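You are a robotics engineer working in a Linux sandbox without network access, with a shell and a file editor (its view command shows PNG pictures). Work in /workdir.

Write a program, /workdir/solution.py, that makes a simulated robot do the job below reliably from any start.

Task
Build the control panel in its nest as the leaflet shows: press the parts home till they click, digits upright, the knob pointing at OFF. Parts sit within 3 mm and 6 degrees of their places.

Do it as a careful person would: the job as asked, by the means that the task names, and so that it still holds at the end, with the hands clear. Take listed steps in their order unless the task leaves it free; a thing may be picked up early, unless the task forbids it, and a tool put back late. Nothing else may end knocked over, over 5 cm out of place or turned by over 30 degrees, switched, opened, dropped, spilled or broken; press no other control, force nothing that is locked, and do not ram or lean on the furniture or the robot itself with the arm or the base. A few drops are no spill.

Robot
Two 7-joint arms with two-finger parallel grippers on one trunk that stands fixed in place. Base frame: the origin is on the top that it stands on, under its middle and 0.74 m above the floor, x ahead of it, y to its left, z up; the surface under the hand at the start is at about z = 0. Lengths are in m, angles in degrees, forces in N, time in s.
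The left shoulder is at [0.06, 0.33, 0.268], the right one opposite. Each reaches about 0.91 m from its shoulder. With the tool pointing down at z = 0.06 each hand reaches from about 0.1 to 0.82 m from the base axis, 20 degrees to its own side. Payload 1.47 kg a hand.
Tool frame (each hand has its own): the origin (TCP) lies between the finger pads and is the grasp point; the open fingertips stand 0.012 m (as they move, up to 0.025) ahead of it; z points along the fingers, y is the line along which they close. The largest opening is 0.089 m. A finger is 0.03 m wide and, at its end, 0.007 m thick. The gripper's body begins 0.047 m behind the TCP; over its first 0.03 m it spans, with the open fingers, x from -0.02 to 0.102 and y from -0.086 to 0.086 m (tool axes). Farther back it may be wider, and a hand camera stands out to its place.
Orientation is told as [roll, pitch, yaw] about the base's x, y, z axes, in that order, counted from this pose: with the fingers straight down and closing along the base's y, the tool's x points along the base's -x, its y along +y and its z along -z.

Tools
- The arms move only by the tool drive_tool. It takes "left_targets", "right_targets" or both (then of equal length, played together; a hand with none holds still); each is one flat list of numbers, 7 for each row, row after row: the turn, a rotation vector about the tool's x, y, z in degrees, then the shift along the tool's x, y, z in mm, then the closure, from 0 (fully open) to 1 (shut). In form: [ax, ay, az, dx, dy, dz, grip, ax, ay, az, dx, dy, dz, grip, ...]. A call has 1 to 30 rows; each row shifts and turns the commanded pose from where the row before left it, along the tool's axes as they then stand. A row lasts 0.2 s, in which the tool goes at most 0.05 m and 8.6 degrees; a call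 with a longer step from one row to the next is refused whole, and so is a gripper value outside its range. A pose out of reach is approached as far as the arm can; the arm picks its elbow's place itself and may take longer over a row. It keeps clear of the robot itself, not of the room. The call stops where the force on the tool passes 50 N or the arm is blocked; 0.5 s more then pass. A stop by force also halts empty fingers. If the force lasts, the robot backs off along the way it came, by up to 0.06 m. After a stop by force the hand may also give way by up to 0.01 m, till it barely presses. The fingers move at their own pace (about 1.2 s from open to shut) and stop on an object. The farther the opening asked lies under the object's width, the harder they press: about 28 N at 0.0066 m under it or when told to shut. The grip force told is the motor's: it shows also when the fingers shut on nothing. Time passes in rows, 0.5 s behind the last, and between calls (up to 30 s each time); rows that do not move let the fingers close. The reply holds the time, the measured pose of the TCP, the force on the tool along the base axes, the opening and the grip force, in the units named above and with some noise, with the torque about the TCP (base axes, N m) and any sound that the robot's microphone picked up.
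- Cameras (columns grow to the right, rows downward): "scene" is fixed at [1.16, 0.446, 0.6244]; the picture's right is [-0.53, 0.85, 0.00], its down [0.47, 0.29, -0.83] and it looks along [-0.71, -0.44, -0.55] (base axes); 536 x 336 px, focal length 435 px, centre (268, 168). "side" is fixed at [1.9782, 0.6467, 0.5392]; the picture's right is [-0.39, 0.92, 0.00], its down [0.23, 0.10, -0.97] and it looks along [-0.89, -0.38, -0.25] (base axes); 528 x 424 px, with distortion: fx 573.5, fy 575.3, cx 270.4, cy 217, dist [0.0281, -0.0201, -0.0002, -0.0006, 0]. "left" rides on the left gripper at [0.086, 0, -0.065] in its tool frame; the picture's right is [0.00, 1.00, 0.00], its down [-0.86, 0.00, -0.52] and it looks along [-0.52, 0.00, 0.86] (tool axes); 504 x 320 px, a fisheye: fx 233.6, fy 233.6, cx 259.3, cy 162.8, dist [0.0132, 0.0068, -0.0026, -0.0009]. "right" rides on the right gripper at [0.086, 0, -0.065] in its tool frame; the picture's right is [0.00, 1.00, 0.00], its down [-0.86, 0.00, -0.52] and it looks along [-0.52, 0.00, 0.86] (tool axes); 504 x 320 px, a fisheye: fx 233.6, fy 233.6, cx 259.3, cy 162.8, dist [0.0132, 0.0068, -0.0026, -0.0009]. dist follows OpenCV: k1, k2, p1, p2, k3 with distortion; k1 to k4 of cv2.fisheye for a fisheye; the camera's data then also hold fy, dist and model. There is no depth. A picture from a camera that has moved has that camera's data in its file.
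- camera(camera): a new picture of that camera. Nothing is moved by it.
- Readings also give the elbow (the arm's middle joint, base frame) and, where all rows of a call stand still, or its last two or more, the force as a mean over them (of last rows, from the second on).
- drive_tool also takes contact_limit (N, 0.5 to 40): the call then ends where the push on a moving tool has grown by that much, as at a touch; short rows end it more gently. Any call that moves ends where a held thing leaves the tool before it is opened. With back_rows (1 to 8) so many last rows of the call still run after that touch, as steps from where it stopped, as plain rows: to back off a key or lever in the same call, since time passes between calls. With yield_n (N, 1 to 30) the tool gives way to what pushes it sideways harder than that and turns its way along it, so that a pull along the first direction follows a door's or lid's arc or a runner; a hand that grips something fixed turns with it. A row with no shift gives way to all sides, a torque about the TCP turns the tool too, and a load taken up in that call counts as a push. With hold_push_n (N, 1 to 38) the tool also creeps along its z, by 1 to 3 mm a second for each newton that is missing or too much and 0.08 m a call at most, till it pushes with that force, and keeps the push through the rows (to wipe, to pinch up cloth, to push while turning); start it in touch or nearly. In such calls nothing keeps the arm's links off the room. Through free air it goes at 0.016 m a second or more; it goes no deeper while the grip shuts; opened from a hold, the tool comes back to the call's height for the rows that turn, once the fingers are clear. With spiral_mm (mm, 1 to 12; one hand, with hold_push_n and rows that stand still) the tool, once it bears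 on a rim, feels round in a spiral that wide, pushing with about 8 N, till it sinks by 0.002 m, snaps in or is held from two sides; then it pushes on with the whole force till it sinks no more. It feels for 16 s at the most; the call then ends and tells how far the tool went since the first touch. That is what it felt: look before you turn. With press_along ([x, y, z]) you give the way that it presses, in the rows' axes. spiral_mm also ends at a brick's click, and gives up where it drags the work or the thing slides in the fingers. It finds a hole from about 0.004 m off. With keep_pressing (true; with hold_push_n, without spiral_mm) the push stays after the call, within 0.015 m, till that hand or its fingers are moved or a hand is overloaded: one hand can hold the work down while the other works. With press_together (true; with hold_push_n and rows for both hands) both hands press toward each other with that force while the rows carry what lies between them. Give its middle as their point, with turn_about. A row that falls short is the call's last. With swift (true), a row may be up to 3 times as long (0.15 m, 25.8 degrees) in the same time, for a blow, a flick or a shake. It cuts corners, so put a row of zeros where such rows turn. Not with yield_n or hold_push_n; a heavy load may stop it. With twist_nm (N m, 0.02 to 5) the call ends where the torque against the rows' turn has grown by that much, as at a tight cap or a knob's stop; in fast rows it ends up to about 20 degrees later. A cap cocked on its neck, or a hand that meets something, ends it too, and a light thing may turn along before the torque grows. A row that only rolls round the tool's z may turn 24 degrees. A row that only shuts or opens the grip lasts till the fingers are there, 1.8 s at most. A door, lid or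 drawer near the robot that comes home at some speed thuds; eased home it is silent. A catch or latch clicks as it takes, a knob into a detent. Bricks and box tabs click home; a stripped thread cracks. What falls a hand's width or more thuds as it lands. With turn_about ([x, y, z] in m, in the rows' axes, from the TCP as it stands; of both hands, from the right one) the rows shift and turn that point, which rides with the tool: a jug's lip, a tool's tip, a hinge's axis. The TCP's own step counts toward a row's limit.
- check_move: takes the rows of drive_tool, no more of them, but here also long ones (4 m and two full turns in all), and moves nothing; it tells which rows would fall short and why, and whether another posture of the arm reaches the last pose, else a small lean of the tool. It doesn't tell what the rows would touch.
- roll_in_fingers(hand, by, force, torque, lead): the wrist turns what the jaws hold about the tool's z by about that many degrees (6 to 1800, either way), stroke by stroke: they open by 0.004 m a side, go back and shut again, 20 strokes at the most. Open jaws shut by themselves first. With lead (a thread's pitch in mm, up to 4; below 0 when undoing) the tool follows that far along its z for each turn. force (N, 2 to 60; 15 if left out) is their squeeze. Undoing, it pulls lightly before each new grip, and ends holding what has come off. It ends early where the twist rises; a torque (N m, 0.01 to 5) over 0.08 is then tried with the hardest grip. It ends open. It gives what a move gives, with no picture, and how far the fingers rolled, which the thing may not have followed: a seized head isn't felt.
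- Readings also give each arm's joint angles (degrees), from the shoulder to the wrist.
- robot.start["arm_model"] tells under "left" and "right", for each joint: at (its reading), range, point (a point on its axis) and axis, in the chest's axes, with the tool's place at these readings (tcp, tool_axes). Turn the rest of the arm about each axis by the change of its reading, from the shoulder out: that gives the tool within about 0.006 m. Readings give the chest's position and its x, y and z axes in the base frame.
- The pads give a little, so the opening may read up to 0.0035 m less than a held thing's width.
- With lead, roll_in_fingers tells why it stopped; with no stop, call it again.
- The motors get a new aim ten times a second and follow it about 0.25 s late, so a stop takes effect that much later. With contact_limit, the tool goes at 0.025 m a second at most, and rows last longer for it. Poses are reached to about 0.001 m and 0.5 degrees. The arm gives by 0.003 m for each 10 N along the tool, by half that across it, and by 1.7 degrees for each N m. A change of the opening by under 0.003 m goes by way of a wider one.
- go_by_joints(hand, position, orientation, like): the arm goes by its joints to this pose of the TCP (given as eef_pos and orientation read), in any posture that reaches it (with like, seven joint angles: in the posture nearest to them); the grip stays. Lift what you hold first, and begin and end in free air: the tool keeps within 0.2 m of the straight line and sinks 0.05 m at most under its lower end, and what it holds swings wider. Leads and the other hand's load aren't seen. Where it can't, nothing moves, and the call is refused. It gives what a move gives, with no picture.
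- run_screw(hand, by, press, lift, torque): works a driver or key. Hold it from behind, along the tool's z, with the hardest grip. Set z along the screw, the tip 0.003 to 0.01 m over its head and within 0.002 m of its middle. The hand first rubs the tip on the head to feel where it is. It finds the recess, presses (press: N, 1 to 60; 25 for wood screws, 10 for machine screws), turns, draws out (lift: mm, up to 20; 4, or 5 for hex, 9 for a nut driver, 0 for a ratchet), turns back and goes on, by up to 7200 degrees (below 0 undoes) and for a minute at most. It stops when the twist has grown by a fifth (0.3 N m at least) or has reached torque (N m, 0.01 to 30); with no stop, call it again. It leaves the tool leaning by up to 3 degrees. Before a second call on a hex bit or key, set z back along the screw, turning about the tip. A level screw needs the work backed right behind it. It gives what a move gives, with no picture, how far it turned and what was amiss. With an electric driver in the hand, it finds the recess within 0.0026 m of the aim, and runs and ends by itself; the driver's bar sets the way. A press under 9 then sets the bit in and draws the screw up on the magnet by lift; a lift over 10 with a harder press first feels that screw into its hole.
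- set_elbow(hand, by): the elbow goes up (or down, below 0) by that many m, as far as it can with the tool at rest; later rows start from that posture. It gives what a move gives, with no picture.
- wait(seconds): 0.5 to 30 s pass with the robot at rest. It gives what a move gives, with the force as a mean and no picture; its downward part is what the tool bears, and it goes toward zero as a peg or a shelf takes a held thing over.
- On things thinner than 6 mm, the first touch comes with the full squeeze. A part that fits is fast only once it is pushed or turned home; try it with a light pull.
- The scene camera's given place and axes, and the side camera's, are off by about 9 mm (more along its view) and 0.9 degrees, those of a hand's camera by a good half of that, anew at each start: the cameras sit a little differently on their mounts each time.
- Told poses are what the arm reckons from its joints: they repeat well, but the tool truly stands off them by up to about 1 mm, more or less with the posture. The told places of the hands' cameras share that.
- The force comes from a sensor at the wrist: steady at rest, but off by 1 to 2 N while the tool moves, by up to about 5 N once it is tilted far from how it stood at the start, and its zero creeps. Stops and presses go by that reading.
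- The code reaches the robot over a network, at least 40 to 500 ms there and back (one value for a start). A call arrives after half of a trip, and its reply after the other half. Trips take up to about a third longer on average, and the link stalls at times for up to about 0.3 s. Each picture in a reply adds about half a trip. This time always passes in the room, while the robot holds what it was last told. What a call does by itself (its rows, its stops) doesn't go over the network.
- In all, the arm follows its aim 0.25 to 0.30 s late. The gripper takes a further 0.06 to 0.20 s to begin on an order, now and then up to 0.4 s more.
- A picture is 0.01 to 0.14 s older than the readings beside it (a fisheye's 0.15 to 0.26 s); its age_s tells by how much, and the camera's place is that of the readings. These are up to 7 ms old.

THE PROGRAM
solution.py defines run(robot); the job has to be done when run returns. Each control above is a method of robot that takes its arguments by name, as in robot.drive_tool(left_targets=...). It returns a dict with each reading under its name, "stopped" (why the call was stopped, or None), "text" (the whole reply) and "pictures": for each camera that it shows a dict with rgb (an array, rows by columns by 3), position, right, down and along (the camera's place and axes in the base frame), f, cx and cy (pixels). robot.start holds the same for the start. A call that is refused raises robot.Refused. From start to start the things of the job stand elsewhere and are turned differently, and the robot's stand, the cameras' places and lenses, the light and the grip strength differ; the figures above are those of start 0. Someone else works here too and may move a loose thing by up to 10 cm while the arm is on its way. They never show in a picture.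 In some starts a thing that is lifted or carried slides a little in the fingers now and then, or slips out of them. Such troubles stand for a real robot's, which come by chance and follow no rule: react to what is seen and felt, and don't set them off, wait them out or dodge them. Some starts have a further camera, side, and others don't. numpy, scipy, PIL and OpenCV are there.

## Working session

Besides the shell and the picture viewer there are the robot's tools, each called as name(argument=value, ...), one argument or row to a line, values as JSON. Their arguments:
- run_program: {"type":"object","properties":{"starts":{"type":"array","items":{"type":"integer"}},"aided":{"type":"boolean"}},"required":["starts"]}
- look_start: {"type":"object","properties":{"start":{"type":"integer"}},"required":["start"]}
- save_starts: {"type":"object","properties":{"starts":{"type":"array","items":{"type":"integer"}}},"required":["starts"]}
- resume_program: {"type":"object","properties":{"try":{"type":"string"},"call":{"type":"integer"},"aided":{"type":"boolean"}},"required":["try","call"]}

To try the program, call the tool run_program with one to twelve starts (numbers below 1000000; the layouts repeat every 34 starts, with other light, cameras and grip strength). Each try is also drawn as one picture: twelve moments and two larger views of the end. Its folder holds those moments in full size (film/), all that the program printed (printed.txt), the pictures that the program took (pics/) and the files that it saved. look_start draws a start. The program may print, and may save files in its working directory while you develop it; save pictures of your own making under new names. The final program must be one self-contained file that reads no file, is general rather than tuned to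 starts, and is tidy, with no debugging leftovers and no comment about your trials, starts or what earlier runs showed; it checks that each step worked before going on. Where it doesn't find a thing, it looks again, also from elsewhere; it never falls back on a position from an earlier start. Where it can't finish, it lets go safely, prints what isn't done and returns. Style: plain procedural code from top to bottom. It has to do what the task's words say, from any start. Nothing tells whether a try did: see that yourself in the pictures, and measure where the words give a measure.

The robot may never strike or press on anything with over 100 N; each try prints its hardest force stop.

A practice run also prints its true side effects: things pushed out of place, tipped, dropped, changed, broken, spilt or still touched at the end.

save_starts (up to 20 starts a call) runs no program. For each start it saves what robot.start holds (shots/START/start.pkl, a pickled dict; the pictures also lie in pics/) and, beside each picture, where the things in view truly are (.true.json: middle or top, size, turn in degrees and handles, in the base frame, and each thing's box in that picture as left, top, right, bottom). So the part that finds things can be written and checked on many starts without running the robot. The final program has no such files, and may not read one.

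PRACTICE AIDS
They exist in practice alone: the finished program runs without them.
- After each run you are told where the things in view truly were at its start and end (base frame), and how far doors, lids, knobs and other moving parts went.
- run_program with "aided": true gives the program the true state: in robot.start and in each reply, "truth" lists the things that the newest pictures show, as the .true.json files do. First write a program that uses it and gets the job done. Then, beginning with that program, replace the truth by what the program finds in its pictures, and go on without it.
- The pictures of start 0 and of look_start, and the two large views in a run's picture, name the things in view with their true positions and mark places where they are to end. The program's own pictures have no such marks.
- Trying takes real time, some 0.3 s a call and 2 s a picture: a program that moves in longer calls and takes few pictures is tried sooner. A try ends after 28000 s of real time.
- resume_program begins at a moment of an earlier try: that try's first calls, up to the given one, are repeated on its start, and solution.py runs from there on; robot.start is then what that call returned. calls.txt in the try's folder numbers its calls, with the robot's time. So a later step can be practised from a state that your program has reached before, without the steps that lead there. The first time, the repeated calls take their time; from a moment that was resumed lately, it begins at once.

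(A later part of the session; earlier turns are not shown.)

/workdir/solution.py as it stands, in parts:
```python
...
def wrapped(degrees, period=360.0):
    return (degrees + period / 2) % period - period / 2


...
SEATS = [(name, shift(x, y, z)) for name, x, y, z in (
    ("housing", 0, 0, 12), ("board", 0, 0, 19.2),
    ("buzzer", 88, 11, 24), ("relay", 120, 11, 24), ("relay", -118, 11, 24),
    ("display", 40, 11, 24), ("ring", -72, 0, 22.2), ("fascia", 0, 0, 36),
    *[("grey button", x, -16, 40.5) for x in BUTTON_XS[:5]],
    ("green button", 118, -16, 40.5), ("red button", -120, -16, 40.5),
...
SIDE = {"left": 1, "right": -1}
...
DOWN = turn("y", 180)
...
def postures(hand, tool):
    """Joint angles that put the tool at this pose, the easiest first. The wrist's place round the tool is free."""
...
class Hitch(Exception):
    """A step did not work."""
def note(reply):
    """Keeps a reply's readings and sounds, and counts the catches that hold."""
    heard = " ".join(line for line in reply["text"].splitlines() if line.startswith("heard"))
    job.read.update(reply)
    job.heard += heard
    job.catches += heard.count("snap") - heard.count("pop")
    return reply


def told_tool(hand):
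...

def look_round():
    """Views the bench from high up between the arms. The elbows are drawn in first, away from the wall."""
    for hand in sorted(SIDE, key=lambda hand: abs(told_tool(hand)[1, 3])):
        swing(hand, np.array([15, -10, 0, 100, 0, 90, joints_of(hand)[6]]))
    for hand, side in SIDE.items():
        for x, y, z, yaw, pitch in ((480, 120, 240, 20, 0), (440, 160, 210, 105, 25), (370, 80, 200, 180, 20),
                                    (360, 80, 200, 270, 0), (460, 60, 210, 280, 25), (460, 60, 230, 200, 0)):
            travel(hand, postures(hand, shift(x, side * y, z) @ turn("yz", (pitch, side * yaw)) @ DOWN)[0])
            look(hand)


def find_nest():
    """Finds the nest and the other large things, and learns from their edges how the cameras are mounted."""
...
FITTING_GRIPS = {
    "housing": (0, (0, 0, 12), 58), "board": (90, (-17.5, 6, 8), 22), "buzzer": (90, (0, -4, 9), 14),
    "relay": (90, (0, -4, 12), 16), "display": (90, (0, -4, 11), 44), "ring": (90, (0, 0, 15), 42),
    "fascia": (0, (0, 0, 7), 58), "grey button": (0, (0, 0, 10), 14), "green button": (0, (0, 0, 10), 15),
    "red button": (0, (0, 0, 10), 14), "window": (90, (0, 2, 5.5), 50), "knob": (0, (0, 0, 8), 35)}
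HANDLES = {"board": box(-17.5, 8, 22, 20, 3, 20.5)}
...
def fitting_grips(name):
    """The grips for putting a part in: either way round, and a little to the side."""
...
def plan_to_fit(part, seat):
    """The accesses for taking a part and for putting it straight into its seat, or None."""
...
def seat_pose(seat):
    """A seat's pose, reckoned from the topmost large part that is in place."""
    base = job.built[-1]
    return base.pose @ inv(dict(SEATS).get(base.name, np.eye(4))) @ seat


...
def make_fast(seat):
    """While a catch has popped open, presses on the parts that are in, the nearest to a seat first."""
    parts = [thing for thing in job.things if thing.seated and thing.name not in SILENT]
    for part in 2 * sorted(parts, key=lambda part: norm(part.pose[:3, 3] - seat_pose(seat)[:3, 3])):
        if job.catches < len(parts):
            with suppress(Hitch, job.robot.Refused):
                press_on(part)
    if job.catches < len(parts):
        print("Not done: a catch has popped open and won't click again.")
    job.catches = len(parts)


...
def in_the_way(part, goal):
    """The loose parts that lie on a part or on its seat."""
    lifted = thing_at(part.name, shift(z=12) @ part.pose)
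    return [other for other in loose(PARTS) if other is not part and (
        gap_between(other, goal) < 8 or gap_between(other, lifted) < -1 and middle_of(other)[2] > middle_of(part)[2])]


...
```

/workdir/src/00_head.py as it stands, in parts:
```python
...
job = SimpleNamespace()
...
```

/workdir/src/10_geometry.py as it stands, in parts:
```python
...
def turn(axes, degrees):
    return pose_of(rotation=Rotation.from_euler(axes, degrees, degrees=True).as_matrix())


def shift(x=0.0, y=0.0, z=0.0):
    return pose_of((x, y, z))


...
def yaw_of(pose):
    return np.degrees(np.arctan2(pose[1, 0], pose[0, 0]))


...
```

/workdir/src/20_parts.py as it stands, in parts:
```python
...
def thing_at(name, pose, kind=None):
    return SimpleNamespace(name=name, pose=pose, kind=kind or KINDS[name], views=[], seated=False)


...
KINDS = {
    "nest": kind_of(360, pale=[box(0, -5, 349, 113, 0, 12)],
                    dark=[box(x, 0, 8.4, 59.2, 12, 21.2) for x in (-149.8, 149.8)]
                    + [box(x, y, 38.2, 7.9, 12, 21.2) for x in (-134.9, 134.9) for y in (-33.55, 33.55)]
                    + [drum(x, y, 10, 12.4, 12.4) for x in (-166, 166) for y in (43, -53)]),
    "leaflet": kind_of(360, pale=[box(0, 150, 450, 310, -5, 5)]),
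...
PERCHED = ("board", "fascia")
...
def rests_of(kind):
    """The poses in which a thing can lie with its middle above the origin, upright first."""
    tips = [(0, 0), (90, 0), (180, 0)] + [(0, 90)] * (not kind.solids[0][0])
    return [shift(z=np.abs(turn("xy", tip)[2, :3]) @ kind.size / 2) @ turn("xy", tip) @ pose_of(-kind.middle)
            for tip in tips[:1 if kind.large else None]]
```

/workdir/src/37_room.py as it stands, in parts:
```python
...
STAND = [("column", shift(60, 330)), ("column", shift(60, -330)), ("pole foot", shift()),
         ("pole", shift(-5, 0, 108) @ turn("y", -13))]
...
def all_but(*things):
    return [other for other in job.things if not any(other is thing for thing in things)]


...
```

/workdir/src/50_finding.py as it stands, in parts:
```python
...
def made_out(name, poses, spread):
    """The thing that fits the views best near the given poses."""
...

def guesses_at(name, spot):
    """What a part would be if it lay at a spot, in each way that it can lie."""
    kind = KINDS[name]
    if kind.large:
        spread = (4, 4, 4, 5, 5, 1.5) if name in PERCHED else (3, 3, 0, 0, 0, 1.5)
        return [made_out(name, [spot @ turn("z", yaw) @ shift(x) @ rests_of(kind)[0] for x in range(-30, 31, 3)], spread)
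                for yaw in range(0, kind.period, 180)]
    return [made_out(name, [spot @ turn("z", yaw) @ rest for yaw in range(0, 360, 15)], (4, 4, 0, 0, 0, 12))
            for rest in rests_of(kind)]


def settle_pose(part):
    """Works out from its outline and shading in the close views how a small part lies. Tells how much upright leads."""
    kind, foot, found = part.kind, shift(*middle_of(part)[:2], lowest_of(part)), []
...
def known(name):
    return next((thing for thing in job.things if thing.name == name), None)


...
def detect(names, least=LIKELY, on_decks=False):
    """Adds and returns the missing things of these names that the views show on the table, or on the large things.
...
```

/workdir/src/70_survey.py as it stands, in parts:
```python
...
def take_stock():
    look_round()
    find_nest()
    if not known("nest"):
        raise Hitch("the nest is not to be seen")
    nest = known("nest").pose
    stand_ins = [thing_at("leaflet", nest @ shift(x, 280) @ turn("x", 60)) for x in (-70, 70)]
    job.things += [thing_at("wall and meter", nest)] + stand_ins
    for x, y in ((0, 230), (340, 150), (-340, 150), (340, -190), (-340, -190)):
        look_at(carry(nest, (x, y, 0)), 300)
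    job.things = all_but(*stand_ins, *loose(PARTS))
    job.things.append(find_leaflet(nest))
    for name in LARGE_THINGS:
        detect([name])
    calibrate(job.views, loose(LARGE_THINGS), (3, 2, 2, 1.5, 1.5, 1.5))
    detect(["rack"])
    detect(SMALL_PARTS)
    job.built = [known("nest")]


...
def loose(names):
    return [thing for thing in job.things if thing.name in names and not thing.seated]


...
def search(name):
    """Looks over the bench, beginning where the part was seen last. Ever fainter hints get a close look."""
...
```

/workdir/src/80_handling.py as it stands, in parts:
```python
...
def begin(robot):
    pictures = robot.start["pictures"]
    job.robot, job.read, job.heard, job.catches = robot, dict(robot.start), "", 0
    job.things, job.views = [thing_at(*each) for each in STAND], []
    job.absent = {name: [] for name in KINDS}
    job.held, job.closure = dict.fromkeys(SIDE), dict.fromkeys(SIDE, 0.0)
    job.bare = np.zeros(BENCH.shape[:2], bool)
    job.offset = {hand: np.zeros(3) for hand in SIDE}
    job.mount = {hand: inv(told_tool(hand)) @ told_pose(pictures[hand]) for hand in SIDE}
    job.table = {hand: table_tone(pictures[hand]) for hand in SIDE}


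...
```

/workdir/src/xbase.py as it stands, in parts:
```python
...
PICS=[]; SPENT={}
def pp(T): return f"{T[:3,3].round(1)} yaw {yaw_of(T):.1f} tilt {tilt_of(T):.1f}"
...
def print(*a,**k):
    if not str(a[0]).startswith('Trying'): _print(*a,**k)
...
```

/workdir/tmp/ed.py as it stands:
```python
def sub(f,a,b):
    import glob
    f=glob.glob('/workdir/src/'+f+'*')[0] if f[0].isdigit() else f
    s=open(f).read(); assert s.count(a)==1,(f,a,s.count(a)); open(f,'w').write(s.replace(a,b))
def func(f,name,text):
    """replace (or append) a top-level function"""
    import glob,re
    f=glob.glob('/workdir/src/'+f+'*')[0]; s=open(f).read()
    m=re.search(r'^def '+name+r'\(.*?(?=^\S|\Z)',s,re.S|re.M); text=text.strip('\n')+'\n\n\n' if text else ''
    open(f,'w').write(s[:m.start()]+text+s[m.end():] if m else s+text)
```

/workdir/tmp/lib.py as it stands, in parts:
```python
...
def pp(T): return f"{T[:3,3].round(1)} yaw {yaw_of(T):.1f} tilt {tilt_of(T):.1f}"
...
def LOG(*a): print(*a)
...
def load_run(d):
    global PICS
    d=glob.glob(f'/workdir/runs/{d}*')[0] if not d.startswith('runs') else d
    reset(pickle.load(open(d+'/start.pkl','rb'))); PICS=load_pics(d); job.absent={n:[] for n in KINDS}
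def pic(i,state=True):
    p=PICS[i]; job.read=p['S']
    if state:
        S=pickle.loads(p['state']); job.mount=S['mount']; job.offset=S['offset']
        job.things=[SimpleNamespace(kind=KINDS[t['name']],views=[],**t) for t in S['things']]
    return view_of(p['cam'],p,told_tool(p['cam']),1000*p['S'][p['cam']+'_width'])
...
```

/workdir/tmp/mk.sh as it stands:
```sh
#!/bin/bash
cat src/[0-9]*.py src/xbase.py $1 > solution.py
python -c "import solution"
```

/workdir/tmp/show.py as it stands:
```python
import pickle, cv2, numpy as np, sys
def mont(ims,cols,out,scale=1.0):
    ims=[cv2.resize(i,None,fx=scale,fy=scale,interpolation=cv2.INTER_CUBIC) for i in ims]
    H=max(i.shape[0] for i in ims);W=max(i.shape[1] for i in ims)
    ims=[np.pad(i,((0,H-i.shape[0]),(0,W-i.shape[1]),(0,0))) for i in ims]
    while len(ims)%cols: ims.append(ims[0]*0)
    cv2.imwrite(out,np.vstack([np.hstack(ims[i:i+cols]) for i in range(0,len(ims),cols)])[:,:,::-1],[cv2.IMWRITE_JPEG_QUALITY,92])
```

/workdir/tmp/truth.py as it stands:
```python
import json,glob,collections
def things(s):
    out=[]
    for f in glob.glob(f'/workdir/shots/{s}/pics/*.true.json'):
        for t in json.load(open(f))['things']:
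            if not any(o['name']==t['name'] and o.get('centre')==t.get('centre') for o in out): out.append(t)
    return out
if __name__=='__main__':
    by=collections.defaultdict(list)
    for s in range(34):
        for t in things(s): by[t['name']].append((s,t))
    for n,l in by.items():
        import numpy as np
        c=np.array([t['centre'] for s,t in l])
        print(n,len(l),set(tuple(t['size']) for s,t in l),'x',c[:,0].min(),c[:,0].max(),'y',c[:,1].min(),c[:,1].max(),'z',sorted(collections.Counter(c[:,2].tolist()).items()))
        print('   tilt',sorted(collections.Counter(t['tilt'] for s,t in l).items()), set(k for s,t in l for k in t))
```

```bash
cd /workdir; ls runs | tail -12; ls runs/040_start62; head -5 runs/040_start62/calls.txt; cat tmp/lib.py; cat tmp/ed.py; df -h . | tail -1; free -m
```

```text
037_start54
038_start54
039_start54
040_start43
040_start47
040_start62
040_start63
040_start64
040_start65
040_start66
040_start68
040_start91
calls.txt
film
film.png
log.txt
pics
pics.pkl
printed.txt
solution.py
start.pkl
trace.txt
1 1.4 s go_by_joints
2 3.0 s go_by_joints
3 4.5 s go_by_joints
4 6.0 s go_by_joints
5 8.7 s go_by_joints
import sys,glob,pickle,time,os
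os.environ['OMP_NUM_THREADS']='1'; os.environ['OPENBLAS_NUM_THREADS']='1'
sys.path.insert(0,'/workdir/tmp')
for f in sorted(glob.glob('/workdir/src/[0-9]*.py')): exec(compile(open(f).read(),f,'exec'))
cv2.setNumThreads(1)
from show import mont
import truth as TR
np.set_printoptions(suppress=True,linewidth=200,precision=2)
NAMES={'panel housing':'housing','circuit board':'board','light ring':'ring','relay':'relay','display module':'display','buzzer':'buzzer','fascia':'fascia','red power button':'red button','grey option button':'grey button','green start button':'green button','display window':'window','program knob':'knob'}
def truethings(L):
    out=[]
    for t in L:
        n=NAMES.get(t['name'])
        if n: out.append(thing_at(n,pose_of(1000*np.array(t['centre']))@turn('z',t['yaw'])@pose_of(-KINDS[n].middle))); out[-1].tilt=t['tilt']
    return out
def reset(s):
    d=pickle.load(open(f'/workdir/shots/{s}/start.pkl','rb')) if isinstance(s,int) else s
    job.read=dict(d); job.things=[]; job.views=[]
    job.mount={h:inv(told_tool(h))@told_pose(d['pictures'][h]) for h in SIDE}; job.offset={h:np.zeros(3) for h in SIDE}
    job.table={h:table_tone(d['pictures'][h]) for h in SIDE}; job.held={h:None for h in SIDE}; job.failed={h:[] for h in SIDE}; job.closure=dict.fromkeys(SIDE,0.); job.absent={n:[] for n in KINDS}; job.bare=np.ones(BENCH.shape[:2],bool)
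def views_of(d,idx=None):
    V=[]
    for i,p in enumerate(pickle.load(open(d+'/pics.pkl','rb'))):
        if idx is not None and i not in idx: continue
        job.read=p['S']; v=view_of(p['cam'],p,told_tool(p['cam']),1000*p['S'][p['cam']+'_width']); v.tag=p['tag']; V.append(v)
    return V
def draw(things,v,sc=3,crop=None,gamma=0.8):
    im=cv2.resize((255*(v.rgb/255)**gamma).astype('u1'),None,fx=sc,fy=sc,interpolation=cv2.INTER_CUBIC)
    for t in things:
        P=edge_errors(v,t.kind,t.pose,[o for o in things if o is not t],2)[0]
        for u in project(v,P):
            x,y=np.round((u+0.5)*sc-0.5).astype(int); im[y:y+1+(sc>2),x:x+1+(sc>2)]=(255,0,255)
    if crop: im=im[max(0,int(crop[1]*sc)):int(crop[3]*sc),max(0,int(crop[0]*sc)):int(crop[2]*sc)]
    return im
def pp(T): return f"{T[:3,3].round(1)} yaw {yaw_of(T):.1f} tilt {tilt_of(T):.1f}"
def dd(a,b): d=difference(a,b); return np.r_[d[:3],np.degrees(d[3:])].round(2)
def LOG(*a): print(*a)
def load_pics(d):
    out=[]
    with open(d+'/pics.pkl','rb') as f:
        while f.peek(1): out+=pickle.load(f)
    return out
def load_run(d):
    global PICS
    d=glob.glob(f'/workdir/runs/{d}*')[0] if not d.startswith('runs') else d
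    reset(pickle.load(open(d+'/start.pkl','rb'))); PICS=load_pics(d); job.absent={n:[] for n in KINDS}
def pic(i,state=True):
    p=PICS[i]; job.read=p['S']
    if state:
        S=pickle.loads(p['state']); job.mount=S['mount']; job.offset=S['offset']
        job.things=[SimpleNamespace(kind=KINDS[t['name']],views=[],**t) for t in S['things']]
    return view_of(p['cam'],p,told_tool(p['cam']),1000*p['S'][p['cam']+'_width'])
def sheet(idx,cols=3,sc=1,crop=None,model=True,out='tmp/a.jpg'):
    I=[]
    for i in idx:
        v=pic(i); im=np.ascontiguousarray(draw(job.things[4:] if model else [],v,sc,crop)); cv2.putText(im,str(i),(3,14),0,.5,(255,255,0),1); I.append(im)
    while len(I)%cols: I.append(0*I[0])
    cv2.imwrite(out,np.vstack([np.hstack(I[k:k+cols]) for k in range(0,len(I),cols)])[...,::-1],[1,92])
def why(hand,part,pose,grip):
    tool, others = pose @ grip.tool, all_but(part) + [IDLE_ARM[hand]]
    way = unit(UP - tool[2, 1] * tool[:3, 1] - 0.5 * tool[:3, 2])
    path = [shift(*distance * way) @ tool for distance in (0, 10, 28, HOVER)]
    low=postures(hand,tool)[:6]; high=postures(hand,path[-1])
    o=f"low {len(low)} high {len(high)} "
    o+=str([(t.name,round(g,1)) for t in others if (g:=min(gap_between(gripper_at(s,grip.width+3),t) for s in path))<1])
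    if len(low): o+=f" {low[0].round()} room {arm_room(hand,low).round()}"
    if len(high): o+=f" hi room {arm_room(hand,high[:3]).round()}"
    return o

def ortho(views,F,x0,x1,y0,y1,z,sc=1.5):
    x,y=np.meshgrid(np.arange(x0,x1,1/sc),np.arange(y1,y0,-1/sc)); P=carry(F,np.dstack([x,y,0*x+z])); S=0; W=1e-20
    for v in views:
        a=eye_of(v)[:3,3]-P; w=(in_sight(v,P)*(300*a[...,2]/(a**2).sum(-1))**12)[...,None]; S=S+w*sample(v.rgb,project(v,P)); W=W+w
    return np.uint8(np.clip(S/W,0,255))
def sub(f,a,b):
    import glob
    f=glob.glob('/workdir/src/'+f+'*')[0] if f[0].isdigit() else f
    s=open(f).read(); assert s.count(a)==1,(f,a,s.count(a)); open(f,'w').write(s.replace(a,b))
def func(f,name,text):
    """replace (or append) a top-level function"""
    import glob,re
    f=glob.glob('/workdir/src/'+f+'*')[0]; s=open(f).read()
    m=re.search(r'^def '+name+r'\(.*?(?=^\S|\Z)',s,re.S|re.M); text=text.strip('\n')+'\n\n\n' if text else ''
    open(f,'w').write(s[:m.start()]+text+s[m.end():] if m else s+text)
/dev/vda        252G  8.1G   74G  10% /
               total        used        free      shared  buff/cache   available
Mem:            3984         360        3345          13         529        3624
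Swap:              0           0           0
```

```bash
cd /workdir; grep -n -i -A3 "fascia" runs/040_start62/log.txt | cut -c1-230 | head -70
```

```text
72:481/74 FASCIA [251.2 -87.1 10.6] yaw 168.5 tilt 4.0 0.92 0.92 964 | true [0.5 0.1 -3.6] tilt 4/4 yaw -1
73-486/75  hover [0.3 0. 0.1 -0.3 -0. -0.1] [0.91] | true [0.2 0. -3.7] tilt 4/4 yaw -0
74-490/75  grip [-0.1 0.5 0.3 0.1 -0.2 -0. ] 0.0
75-493/75 HITCH the left arm was stopped or lost its load
--
78:531/83 HITCH the fascia is not where it was
79-538/85  hint 1 [517.4 -12.3 14.8] yaw 179.9 tilt 15.7 1.52 False | true [-1. 14.9 24.5] tilt 0/16 yaw -2
80:556/89 FASCIA [524.7 -0.4 11.4] yaw -2.8 tilt 16.0 0.66 0.66 1104 | true [-10.9 4.2 27.9] tilt 0/16 yaw 1
81:556/89 HITCH the hands can't get at the fascia
82:563/91 FASCIA [515. -0.9 10.7] yaw -3.3 tilt 17.7 0.69 0.69 1118 | true [-1.5 4.7 28.8] tilt 0/18 yaw 1
83:563/91 HITCH the hands can't get at the fascia
84:569/93 FASCIA [514.5 -4.4 12.5] yaw -4.7 tilt 17.9 0.69 0.69 1129 | true [-0.7 7.9 27. ] tilt 0/18 yaw 3
85:569/93 HITCH the hands can't get at the fascia
86:581/95 FASCIA [516.7 -3.1 16.9] yaw -4.3 tilt 16.4 0.69 0.69 1151 | true [-2.7 6.6 22.5] tilt 0/16 yaw 2
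87:581/95 MOVE fascia right [462.2 6.8 61.1] yaw -1.6 tilt 169.5 -> [446.6 126. 25.7] yaw -0.0 tilt 165.0
88-586/96  hover [0.3 0.2 2.9 0.4 -1.4 -0. ] [0.53] | true [-2.8 6.5 19.5] tilt 0/15 yaw 2
89-589/96  grip [0.1 0.1 0.1 0. -0.1 0.1] 0.3
90-593/97  in hand [-0.2 0.1 0. -0. 0.1 0.1] [0.38] | true [-6.5 1.1 18.8] tilt 15/0 yaw 1
--
92:605/99 FASCIA [503.2 125.5 0.6] yaw -178.8 tilt 0.2 0.93 0.93 1201 | true [-0.1 0.5 -3.6] tilt 0/0 yaw -0
93-615/100  hover [-0.4 0.1 -0.1 -0. 0. -0.1] [0.91] | true [0.2 0.4 -3.5] tilt 0/0 yaw -0
94-620/100  grip [-0.3 -0.2 -0.6 0. 0. -0.3] 0.0
95-624/101  in hand [-0.2 0.2 -0. -0. 0.1 0.1] [0.77] | true [0.6 0.9 -3.7] tilt 0/0 yaw 0
```

```bash
cd /workdir
cat > tmp/e.py <<'EOF'
from ed import *
func('50','guesses_at','''
def guesses_at(name, spot):
    """What a part would be if it lay at a spot, in each way that it can lie. A flat one may also lie on the housing."""
    kind = KINDS[name]
    if kind.large:
        spread = (4, 4, 4, 5, 5, 1.5) if name in PERCHED else (3, 3, 0, 0, 0, 1.5)
        raised = [shift(*spot[:2, 3], 40) @ turn("z", yaw_of(spot)) @ shift(y=y) for y in range(-20, 21, 5)]
        return [made_out(name, [place @ turn("z", yaw) @ shift(x) @ rests_of(kind)[0]
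                                for x in range(-30, 31, 3) for place in places], spread)
                for yaw in range(0, kind.period, 180) for places in [[spot]] + [raised] * (name in PERCHED and len(job.built) > 1)]
    return [made_out(name, [spot @ turn("z", yaw) @ rest for yaw in range(0, 360, 15)], (4, 4, 0, 0, 0, 12))
            for rest in rests_of(kind)]
''')
sub('80','job.things, job.views = [thing_at(*each) for each in STAND], []','job.things, job.built, job.views = [thing_at(*each) for each in STAND], [], []')
sub('70','    job.built = [known("nest")]\n','    job.built.append(known("nest"))\n')
EOF
PYTHONPATH=tmp python tmp/e.py
cat > tmp/t8.py <<'EOF'
exec(open('/workdir/tmp/lib.py').read())
load_run('040_start62'); job.built=[1,2]
def tr(i,name):
    return [(np.round(1000*np.array(t['centre']),1),t['yaw'],t['tilt']) for t in PICS[i]['truth'] if t['name']==name]
for idx in ([84,85],[86,87],[88,89],[90,91],[92,93],[94,95]):
    V=[pic(i) for i in idx]; job.views=V
    old=known('fascia'); job.things=all_but(*loose(['fascia']))
    t0=time.time()
    G=detect(['fascia'])
    print(idx,'true',tr(idx[-1],'fascia'),round(time.time()-t0,1))
    for g in G: print('   detect',pp(g.pose),round(g.score,2),round(g.merit,2))
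    job.things=all_but(*loose(['fascia']))
    if old:
        for g in guesses_at('fascia',old.pose): print('   close',pp(g.pose),round(g.score,2))
EOF
python tmp/t8.py; sed -n 75,79p runs/040_start62/log.txt
```

```text
[84, 85] true [(array([516.,   5.,  48.]), 178.0, 0)] 4.7
   detect [516.9   2.3  38.4] yaw 178.8 tilt 7.5 0.8 1.68
   close [521.1 -13.   14.4] yaw -179.7 tilt 19.6 0.7
   close [516.1   4.1  41.9] yaw 178.5 tilt 0.2 0.9
   close [527.   -4.5   6.9] yaw 0.2 tilt 10.1 0.71
   close [536.8   1.8  34.8] yaw -2.2 tilt 8.3 0.65
[86, 87] true [(array([516.,   5.,  48.]), 178.0, 0)] 5.2
   detect [516.6   3.9  42.2] yaw 178.4 tilt 0.5 0.92 1.79
   close [528.2  -5.8   6.1] yaw 0.9 tilt 12.5 0.66
   close [526.2   1.5  37.3] yaw -2.0 tilt 8.2 0.69
   close [524.2  -5.3   8.3] yaw -179.5 tilt 10.3 0.69
   close [516.6   3.9  42.2] yaw 178.4 tilt 0.5 0.92
[88, 89] true [(array([516.,   5.,  48.]), 178.0, 0)] 5.1
   detect [516.2   3.7  41.5] yaw 178.3 tilt 1.1 0.91 1.79
   close [513.3   1.6  13.5] yaw -2.5 tilt 14.2 0.66
   close [526.4  -0.3  35.2] yaw -1.5 tilt 13.6 0.67
   close [509.2   1.2  17.3] yaw 178.1 tilt 13.3 0.7
   close [516.4   4.1  42.3] yaw 178.5 tilt 0.4 0.91
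[90, 91] true [(array([516.,   5.,  48.]), 178.0, 0)] 4.1
   detect [518.4   0.3  32.4] yaw 179.7 tilt 9.9 0.75 1.63
   close [513.8  -4.6  11.4] yaw -4.8 tilt 18.0 0.69
   close [525.2   1.3  37.6] yaw -2.1 tilt 10.0 0.68
   close [515.4  -1.1   9.3] yaw 176.5 tilt 18.8 0.68
   close [516.5   4.   42.3] yaw 178.5 tilt 0.5 0.92
[92, 93] true [(array([516.,   5.,  48.]), 178.0, 0)] 4.7
   detect [506.8   1.3  36.9] yaw 178.7 tilt 10.6 0.77 1.66
   close [513.2  -5.   12.8] yaw -4.7 tilt 16.6 0.7
   close [502.8  -0.2  34.5] yaw -1.4 tilt 15.9 0.65
   close [508.1  -1.   27.8] yaw 176.8 tilt 6.3 0.73
   close [516.4   4.2  42.6] yaw 178.4 tilt 0.4 0.94
[94, 95] true [(array([516.,   5.,  48.]), 178.0, 0)] 3.8
   detect [515.8   3.6  41. ] yaw 178.3 tilt 2.1 0.88 1.75
   close [516.2  -3.4  15.2] yaw -4.3 tilt 18.0 0.64
   close [531.7   3.9  41. ] yaw -1.5 tilt 1.6 0.63
   close [517.   -7.9  18.1] yaw 173.7 tilt 23.8 0.66
   close [515.9   4.2  40.5] yaw 178.5 tilt 0.9 0.88
493/75 HITCH the left arm was stopped or lost its load
509/79  hint 3 [547.4 -23.1 0.4] yaw -0.1 tilt 0.6 1.5 False | true [-31.3 28. 38.6] tilt 0/1 yaw -2
531/83  merit 0.0 [569.8 -21.7 -2.7] yaw 180.0 tilt 4.6 | true [-53.8 27.4 41.7] tilt 0/5 yaw -2
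531/83 HITCH the fascia is not where it was
538/85  hint 1 [517.4 -12.3 14.8] yaw 179.9 tilt 15.7 1.52 False | true [-1. 14.9 24.5] tilt 0/16 yaw -2
```

```bash
cd /workdir; ls runs/*/error.txt 2>/dev/null | tail; grep -h "leant" runs/029_start{54,44}/trace.txt | cut -c1-600 | head -4; cat runs/029_start54/printed.txt | tail -5 | cut -c1-400; python -m pyflakes --version; python -m pylint --version; ls runs/040_start62/pics | head -4; ls runs/040_start62/pics | wc -l; cat runs/040_start62/pics/$(ls runs/040_start62/pics | grep json | tail -1) | head -c 1500
```

```text
runs/023_start7/error.txt
runs/024_start0/error.txt
runs/024_start10/error.txt
runs/024_start21/error.txt
runs/024_start26/error.txt
runs/024_start33/error.txt
runs/025_start50/error.txt
runs/026_start26/error.txt
runs/026_start33/error.txt
runs/032_start57/error.txt
687 go_by r {} [ 134.1 -111.3   99.1] [-9.5, -7.5, 87.7] w 34.3 F [-1.0, 0.2, 0.1] [ 123  -75  -56  176  -68   76 -145] stopped (right hand): the arm was blocked (upper arm on something outside); the commanded pose is now the measured one ['the right upper arm leant on something, up to 120 N', 'hardest press of base, trunk or arm so far: 101 N', 'stops so far: 1']
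688 go_by r {} [  66.  -123.7   98.1] [-0.1, 0.0, 108.7] w 34.3 F [-0.9, 0.2, -0.1] [ 138  -75  -59  173  -58   79 -157]  ['the right upper arm leant on something, up to 5 N', 'hardest press of base, trunk or arm so far: 101 N', 'stops so far: 1']
565 go_by r {} [ 615.6 -508.2  759.4] [-118.8, 53.3, 57.3] w 6.0 F [-0.7, -1.4, 2.8] [-59  -2  25  89 -57 -28  96] stopped (right hand): the arm was blocked; the commanded pose is now the measured one ['the right forearm leant on something, up to 18 N', 'stops so far: 1']
566 go_by r {} [ 730.4 -447.7  636.5] [-85.4, 25.0, 78.8] w 6.0 F [-0.9, -0.4, 1.8] [-28   6  14  89 -47  -1 110]  ['the right forearm leant on something, up to 11 N', 'stops so far: 1']
KNOB 2.4
The panel is built.
MB 345 seated 17 hitches 3 cpu 233
000_left.json
000_left.png
000_right.json
000_right.png
320
{"position": [0.3009, 0.1696, 0.1147], "right": [-0.1258, -0.9921, 0.002], "down": [-0.5277, 0.0685, 0.8466], "along": [-0.84, 0.1055, -0.5322], "f": 233.6, "cx": 259.3, "cy": 162.8, "fy": 233.6, "dist": [0.0132, 0.0068, -0.0026, -0.0009], "model": "fisheye", "age_s": 0.159}
python3.13: No module named pyflakes
python3.13: No module named pylint
```

```bash
cd /workdir; for d in runs/040_*; do echo $d $(tail -1 $d/calls.txt); grep HITCH $d/log.txt | cut -c1-100; done; grep -n -B12 -A12 "won't go home" runs/040_start68/log.txt | cut -c1-220
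```

```text
runs/040_start43 1023 2001.2 s go_by_joints
166/29 HITCH the board slipped out of the fingers
285/49 HITCH the fingers did not close on the buzzer
runs/040_start47 929 1740.5 s go_by_joints
325/52 HITCH the left arm was stopped or lost its load
482/77 HITCH the fingers did not close on the ring
runs/040_start62 1034 2017.2 s go_by_joints
493/75 HITCH the left arm was stopped or lost its load
531/83 HITCH the fascia is not where it was
556/89 HITCH the hands can't get at the fascia
563/91 HITCH the hands can't get at the fascia
569/93 HITCH the hands can't get at the fascia
runs/040_start63 958 1654.1 s go_by_joints
356/58 HITCH the right arm finds no free way
runs/040_start64 1021 1767.1 s go_by_joints
131/23 HITCH the housing has been moved
runs/040_start65 1000 1580.3 s go_by_joints
491/71 HITCH the fascia slipped out of the fingers
574/87 HITCH the left arm was stopped or lost its load
runs/040_start66 875 1372.8 s go_by_joints
runs/040_start68 990 1522.9 s go_by_joints
545/85 HITCH the grey button won't go home
632/96 HITCH the grey button won't go home
940/136 HITCH the knob is no longer where it was
runs/040_start91 1009 1566.4 s go_by_joints
678/107 HITCH the fingers did not close on the grey button
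77-510/82  hover [-0.2 0. -0. 0. -0. 0. ] [0.52] | true [-1.3 -0.2 -0. ] tilt 0/0
78-513/82  grip [-0.2 -0.1 0.7 0.4 -0. 0.2] 0.0
79-518/83  in hand [0.3 0.3 0. 0. -0.4 -0. ] [0.21] | true [0.2 0.8 1. ] tilt 1/0
80-523/83  base [-0.6 -0.8 0.1] touch [0.4 -0.3 -0. ] [-0.2, 0.0, 0.8] 
81-524/83  press False [0.7 0.2 -1.2] [-3.2, 1.9, 12.1] 
82-525/83  press False [0.9 0.2 -1.2] [-6.2, 5.0, 19.6] 
83-529/84  in hand [0.1 0.2 -0. -0. 0.1 0. ] [0.16] | true [-0.3 1. 1.1] tilt 1/0
84-534/84  base [0.8 -0.3 -0.1] touch [0.5 -0. 0.1] [-0.2, -0.2, 0.5] 
85-535/84  press False [0.4 0.1 -1.3] [-4.5, 4.3, 11.6] 
86-536/84  press False [0.4 0.1 -1.3] [-8.2, 7.8, 19.6] 
87-541/85  in hand [-0.1 0.1 -0. 0. -0. -0. ] [0.09] | true [-1. -0.1 -0.1] tilt 0/0
88-543/85  laid [0.3 -0.8 0.1 -0.1 0.2 -0.1] [0.6, -0.6, 1.1]
89:545/85 HITCH the grey button won't go home
90-554/87 GREY BUTTON [252.4 152.6 -0. ] yaw -102.4 tilt 0.0 0.47 1.52 852 | true [0.6 0.4 0. ] tilt 0/0
91-563/88  hover [1.2 0.6 -0. -0. 0. 0. ] [0.63] | true [-0.6 -0.2 0. ] tilt 0/0
92-568/88  grip [-0.1 0.6 0.2 0.2 0.4 -0.2] 0.0
93-573/89  in hand [0.3 -0.3 0. 0. 0.3 -0. ] [0.23] | true [-0.8 -0.7 0.3] tilt 1/0
94-576/89  base [0.2 0.3 -0. ] touch [0.4 0.8 0.6] [0.1, -0.2, 0.7] 
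95-577/89  press False [0.4 1.2 -0.7] [-4.8, -2.9, 12.6] heard: snap 
96-581/90  seated [0.9 0.1 0. ] [0.6] heard: snap | true [-0.7 0.3 -0.8] tilt 0/0
97-588/92 GREY BUTTON [479.5 -172.9 0. ] yaw -0.3 tilt 0.0 0.61 1.69 899 | true [-0.5 -0.1 -0. ] tilt 0/0
98-597/93  hover [0.6 0. -0. -0. -0. -0. ] [0.53] | true [-1.2 -0.2 -0. ] tilt 0/0
99-600/93  grip [-0.6 0.3 0.9 0.4 -0.1 0.1] 0.0
100-605/94  in hand [0.1 0.4 -0. -0. 0.1 0. ] [0.19] | true [0.7 0.1 1.2] tilt 1/0
101-610/94  base [-0.4 -0.2 0. ] touch [0.1 -0.1 -0.1] [0.2, -0.1, 0.9] 
102-611/94  press False [0.5 -0.2 -1.4] [-4.4, 2.8, 11.6] 
103-612/94  press False [0.5 -0.2 -1.5] [-7.9, 6.0, 19.9] 
104-616/95  in hand [0. 0.2 -0. 0. 0.1 0. ] [0.18] | true [-0.3 0.3 1.2] tilt 1/0
105-621/95  base [-0.1 0.1 -0. ] touch [0.1 -0.1 -0.4] [0.6, -0.2, 0.5] 
106-622/95  press False [0.5 -0.2 -1.3] [-2.9, 3.4, 11.4] 
107-623/95  press False [0.5 -0.2 -1.4] [-7.0, 7.6, 21.3] 
108-628/96  in hand [-0.1 0.1 -0. 0. 0.4 0. ] [0.22] | true [-1.3 -0.8 -0.4] tilt 1/1
109-630/96  laid [0.2 -0.4 -0.2 0.2 -0.2 0. ] [0.7, -0.1, 1.3]
110:632/96 HITCH the grey button won't go home
111-644/98 GREY BUTTON [479.1 -173.2 0. ] yaw -15.0 tilt 0.0 0.6 1.66 986 | true [-0.1 0.2 -0. ] tilt 0/0
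112-649/99  hover [0.8 0.3 -0. -0. -0. -0. ] [0.53] | true [-0.9 -0.1 0. ] tilt 0/0
113-652/99  grip [0.3 -0.6 0.3 -0. -0.1 -0.2] 0.0
114-658/100  in hand [0.5 -0.1 0.1 0. 0.3 -0. ] [0.27] | true [-0.8 -0.6 0.5] tilt 2/1
115-663/100  base [0.3 0.3 -0. ] touch [0.2 0.1 0.2] [0.9, 0.0, 5.3] 
116-664/100  press False [0.6 0.5 -0.8] [-1.7, -2.2, 12.4] heard: snap 
117-668/101  seated [1.1 -0.4 0. ] [0.61] heard: snap | true [-1.7 0.5 -0.8] tilt 0/0
118-687/105 GREY BUTTON [262. -9.4 18. ] yaw 41.0 tilt 180.0 0.48 1.43 1046 | true [-1. 0.4 0. ] tilt 180/180
119-687/105 MOVE grey button right [271.9 -10.1 31. ] yaw -4.0 tilt 180.0 -> [450.1 113. 30.2] yaw 150.0 tilt 120.0
120-696/106  hover [-0.1 -0. -0. -0. 0. 0. ] [0.55] | true [-0.9 0.4 0. ] tilt 180/180
121-701/106  grip [-0.2 -0.7 0.1 -0.2 -0.2 -0.2] 0.0
122-709/107  in hand [-0.3 0.4 0. -0. 1. 0. ] [0.27] | true [-0.5 -0.1 -0.1] tilt 120/119
```

```bash
cd /workdir; cat > tmp/t9.py <<'EOF'
import glob,re
import numpy as np
rows=[]
for f in sorted(glob.glob('runs/0[234]*/log.txt')):
    if int(f[5:8])<26: continue
    L=open(f).read().split('\n'); cur=None
    for i,l in enumerate(L):
        m=re.match(r'\d+/\d+ ([A-Z ]+) \[',l)
        if m: cur=m.group(1)
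        if ' base ' in l and 'in hand' in L[i-1]:
            t=re.search(r'true \[(.*?)\]',L[i-1]); 
            j=i
            while j+1<len(L) and ' press ' in L[j+1]: j+=1
            z=float(re.findall(r'\[([^\],]*?)\]',L[j])[1 if j==i else 0].split()[2])
            rows.append((cur,float(t.group(1).split()[2]) if t else np.nan,z,'snap' in L[j],j-i,f[5:16]))
for n in dict.fromkeys(r[0] for r in rows):
    R=[r for r in rows if r[0]==n]; A=np.array([r[1:5] for r in R],float)
    ok=A[:,2]>0
    print(n,len(R),'snap',ok.sum(),'presses',np.bincount(A[:,3].astype(int)),'true z',np.nanpercentile(A[:,0],[0,10,50,90,100]).round(1),'end z',np.percentile(A[:,1],[0,10,50,90,100]).round(1))
    if n not in('HOUSING','BOARD','RING'): print('    fails',[r[1:3]+r[5:] for r in R if not r[3]])
EOF
python tmp/t9.py 2>/dev/null
```

```text
HOUSING 37 snap 0 presses [ 0 35  2] true z [-5.5 -0.5  0.1  0.9  2.3] end z [-2.3 -1.3 -0.5  0.   1.9]
BOARD 38 snap 0 presses [ 0 36  2] true z [-3.8 -1.1 -0.4  0.3  0.4] end z [-0.9 -0.2  0.2  0.4  3.1]
BUZZER 36 snap 36 presses [36] true z [-1.4 -0.5  0.   0.6  0.9] end z [-0.3 -0.1  0.1  0.6  1.4]
    fails []
RELAY 72 snap 72 presses [71  1] true z [-2.6 -0.7  0.1  0.6  1.2] end z [-0.9 -0.2  0.2  0.8  2.9]
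    fails []
DISPLAY 36 snap 36 presses [36] true z [-3.  -0.6  0.   0.5  0.7] end z [-0.3 -0.2  0.1  0.6  3.2]
    fails []
RING 36 snap 0 presses [ 0 35  1] true z [-2.9 -0.4  0.3  0.7  1.1] end z [-3.  -1.4 -0.7 -0.4  0.3]
FASCIA 35 snap 35 presses [21 14] true z [-3.7 -3.6 -3.3 -2.9 -2.5] end z [0.  0.1 0.5 0.9 1.9]
    fails []
GREY BUTTON 178 snap 174 presses [  2 172   4] true z [-2.4 -0.3  0.1  0.6  1.5] end z [-2.4 -1.2 -0.7 -0.2  1.9]
    fails [(1.0, -1.2, '040_start68'), (1.1, -1.3, '040_start68'), (1.2, -1.5, '040_start68'), (1.2, -1.4, '040_start68')]
GREEN BUTTON 33 snap 33 presses [ 0 33] true z [-1.8 -0.4  0.2  0.4  0.6] end z [-2.7 -1.2 -0.8 -0.5  1.1]
    fails []
RED BUTTON 33 snap 33 presses [ 0 33] true z [-2.6 -0.4  0.1  0.4  0.8] end z [-2.7 -1.1 -0.8 -0.1  1.9]
    fails []
WINDOW 33 snap 33 presses [30  3] true z [-0.6 -0.5  0.   0.5  0.9] end z [-0.5 -0.2 -0.1  0.6  0.9]
    fails []
KNOB 33 snap 33 presses [28  5] true z [0.2 0.3 0.5 0.7 0.7] end z [-2.1 -1.3 -1.1 -0.8 -0.3]
    fails []
```

```bash
cd /workdir; cat > tmp/e.py <<'EOF'
from ed import *
sub('75','''"grey button": (0, (0, 0, 10), 14), "green button": (0, (0, 0, 10), 15),
    "red button": (0, (0, 0, 10), 14)''','''"grey button": (0, (0, 0, 11), 14), "green button": (0, (0, 0, 11), 15),
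    "red button": (0, (0, 0, 11), 14)''')
sub('60','''    job.catches += heard.count("snap") - heard.count("pop")
''','''    job.catches += heard.count("snap") - heard.count("pop")
    if "leant on" in reply["text"]:
        print("Warning: an arm has leant on something.")
''')
sub('80','''        if job.catches < len(parts):
            with suppress''','''        if job.catches < len(parts):
            print(f"A catch has popped open, so the {part.name} is pressed again.")
            with suppress''')
sub('70','def look_round():','def look_round(ahead):')
sub('70','shift(x, side * y, z) @ turn("yz", (pitch','shift(x + ahead, side * y, z) @ turn("yz", (pitch')
sub('70','''    look_round()
    find_nest()
    if not known("nest"):
        raise Hitch("the nest is not to be seen")
''','''    for ahead in (0, 80):
        look_round(ahead)
        find_nest()
        if known("nest"):
            break
    else:
        raise Hitch("the nest is not to be seen")
''')
func('50','guesses_at','''
def guesses_at(name, spot):
    """What a part would be if it lay at a spot, in each way that it can lie. A flat one may also lie on the housing."""
    kind, spread, levels = KINDS[name], (3, 3, 0, 0, 0, 1.5), [[spot]]
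    if not kind.large:
        return [made_out(name, [spot @ turn("z", yaw) @ rest for yaw in range(0, 360, 15)], (4, 4, 0, 0, 0, 12))
                for rest in rests_of(kind)]
    if name in PERCHED:
        spread = (4, 4, 4, 5, 5, 1.5)
        if len(job.built) > 1:
            levels.append([shift(*spot[:2, 3], 40) @ turn("z", yaw_of(spot)) @ shift(y=y) for y in range(-20, 21, 5)])
    return [made_out(name, [place @ turn("z", yaw) @ shift(x) @ rests_of(kind)[0]
                            for x in range(-30, 31, 3) for place in level], spread)
            for yaw in range(0, kind.period, 180) for level in levels]
''')
EOF
PYTHONPATH=tmp python tmp/e.py
cat > tmp/final.py <<'EOF'
import glob,ast,re,builtins
s=''.join(open(f).read() for f in sorted(glob.glob('/workdir/src/[0-9]*.py')))
s='\n'.join(l for l in s.split('\n') if 'LOG(' not in l and l.strip()!='before = base.pose').rstrip('\n')+'\n'
open('/workdir/solution.py','w').write(s)
T=ast.parse(s)
loads=[n.id for n in ast.walk(T) if isinstance(n,ast.Name) and isinstance(n.ctx,ast.Load)]
for n in T.body:
    names=[]
    if isinstance(n,(ast.FunctionDef,ast.ClassDef)): names=[n.name]
    elif isinstance(n,(ast.Import,ast.ImportFrom)): names=[a.asname or a.name for a in n.names]
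    elif isinstance(n,ast.Assign): names=[m.id for t in n.targets for m in ast.walk(t) if isinstance(m,ast.Name) and isinstance(m.ctx,ast.Store)]
    for x in names:
        if x not in loads: print('unused',x)
    if isinstance(n,ast.FunctionDef):
        L={m.id for m in ast.walk(n) if isinstance(m,ast.Name) and isinstance(m.ctx,ast.Load)}
        S={m.id for m in ast.walk(n) if isinstance(m,ast.Name) and isinstance(m.ctx,ast.Store)}|{a.arg for a in n.args.args}
        if S-L-{'_'}: print(n.name,'unused locals',S-L-{'_'})
print(len(s.split('\n')),'lines; longest',max(map(len,s.split('\n'))),'; over 120:',sum(len(l)>120 for l in s.split('\n')), len(s),'chars')
print('blank runs',len(re.findall(r'\n{4,}',s)), 'open(' in s)
EOF
python tmp/final.py; python -c "import solution"; grep -n "#" solution.py | grep -v -- "-----"
cat > tmp/t8.py <<'EOF'
exec(open('/workdir/tmp/lib.py').read())
for hand, side in SIDE.items():
    print([len(postures(hand, shift(x+80, side * y, z) @ turn("yz", (pitch, side * yaw)) @ DOWN)) for x, y, z, yaw, pitch in ((480, 120, 240, 20, 0), (440, 160, 210, 105, 25), (370, 80, 200, 180, 20),(360, 80, 200, 270, 0), (460, 60, 210, 280, 25), (460, 60, 230, 200, 0))])
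print([(n,len(fitting_grips(n))) for n in FITTING_GRIPS])
load_run('040_start62')
job.views=[pic(i) for i in (88,89)]; job.built=[known(n) for n in ('nest','housing','board')]
job.things=all_but(*loose(['fascia'])); f=detect(['fascia'])[0]
goal=thing_at('fascia',seat_pose(dict(SEATS)['fascia']))
print(pp(f.pose),in_the_way(f,goal)); p=plan_to_fit(f,goal.pose); print(p and (p[0].hand,p[0].cost,p[0].opening,p[1].cost))
EOF
python tmp/t8.py
```

```text
unused wrapped
unused run
1599 lines; longest 137 ; over 120: 28 78420 chars
blank runs 0 False
16:# The robot, its newest readings and all that is known of the bench.
161:# A thing's frame has its origin under its middle. Seen from the panel's front, x is to the right.
163:# Means and spreads of the logarithms of green, red / green and blue / green, counted from the table's.
236:# Where the parts belong in the nest's frame, in the order of the leaflet.
354:# Balls that wrap the right arm: link, centre in that link's frame, radius. The left arm is its mirror image.
369:# The robot keeps its hands this far from its own columns.
1197:# How a part is held while it is put in: the tool's turn (0 closes along y), the fingertips' place, the width there.
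1450:        # It may turn in the fingers on its way, and can't be turned once it has clicked.
[9, 11, 11, 11, 9, 9]
[9, 11, 11, 11, 9, 9]
[('housing', 10), ('board', 10), ('buzzer', 8), ('relay', 10), ('display', 10), ('ring', 10), ('fascia', 10), ('grey button', 10), ('green button', 10), ('red button', 10), ('window', 10), ('knob', 60)]
[516.7   3.   35.9] yaw 179.0 tilt 3.2 []
('right', np.float64(5.582563995697738), 74, np.float64(4.883904031833231))
```

```bash
cd /workdir; cat > tmp/e.py <<'EOF'
from ed import *
func('10','wrapped','')
W='def wrapped(d,p=360.): return (d+p/2)%p-p/2\n'
sub('src/xbase.py','def wall():',W+'def wall():')
sub('tmp/lib.py','def truethings',W+'def truethings')
EOF
PYTHONPATH=tmp python tmp/e.py; python tmp/final.py; tmp/mk.sh
```

```text
unused run
1595 lines; longest 137 ; over 120: 28 78326 chars
blank runs 0 False
```

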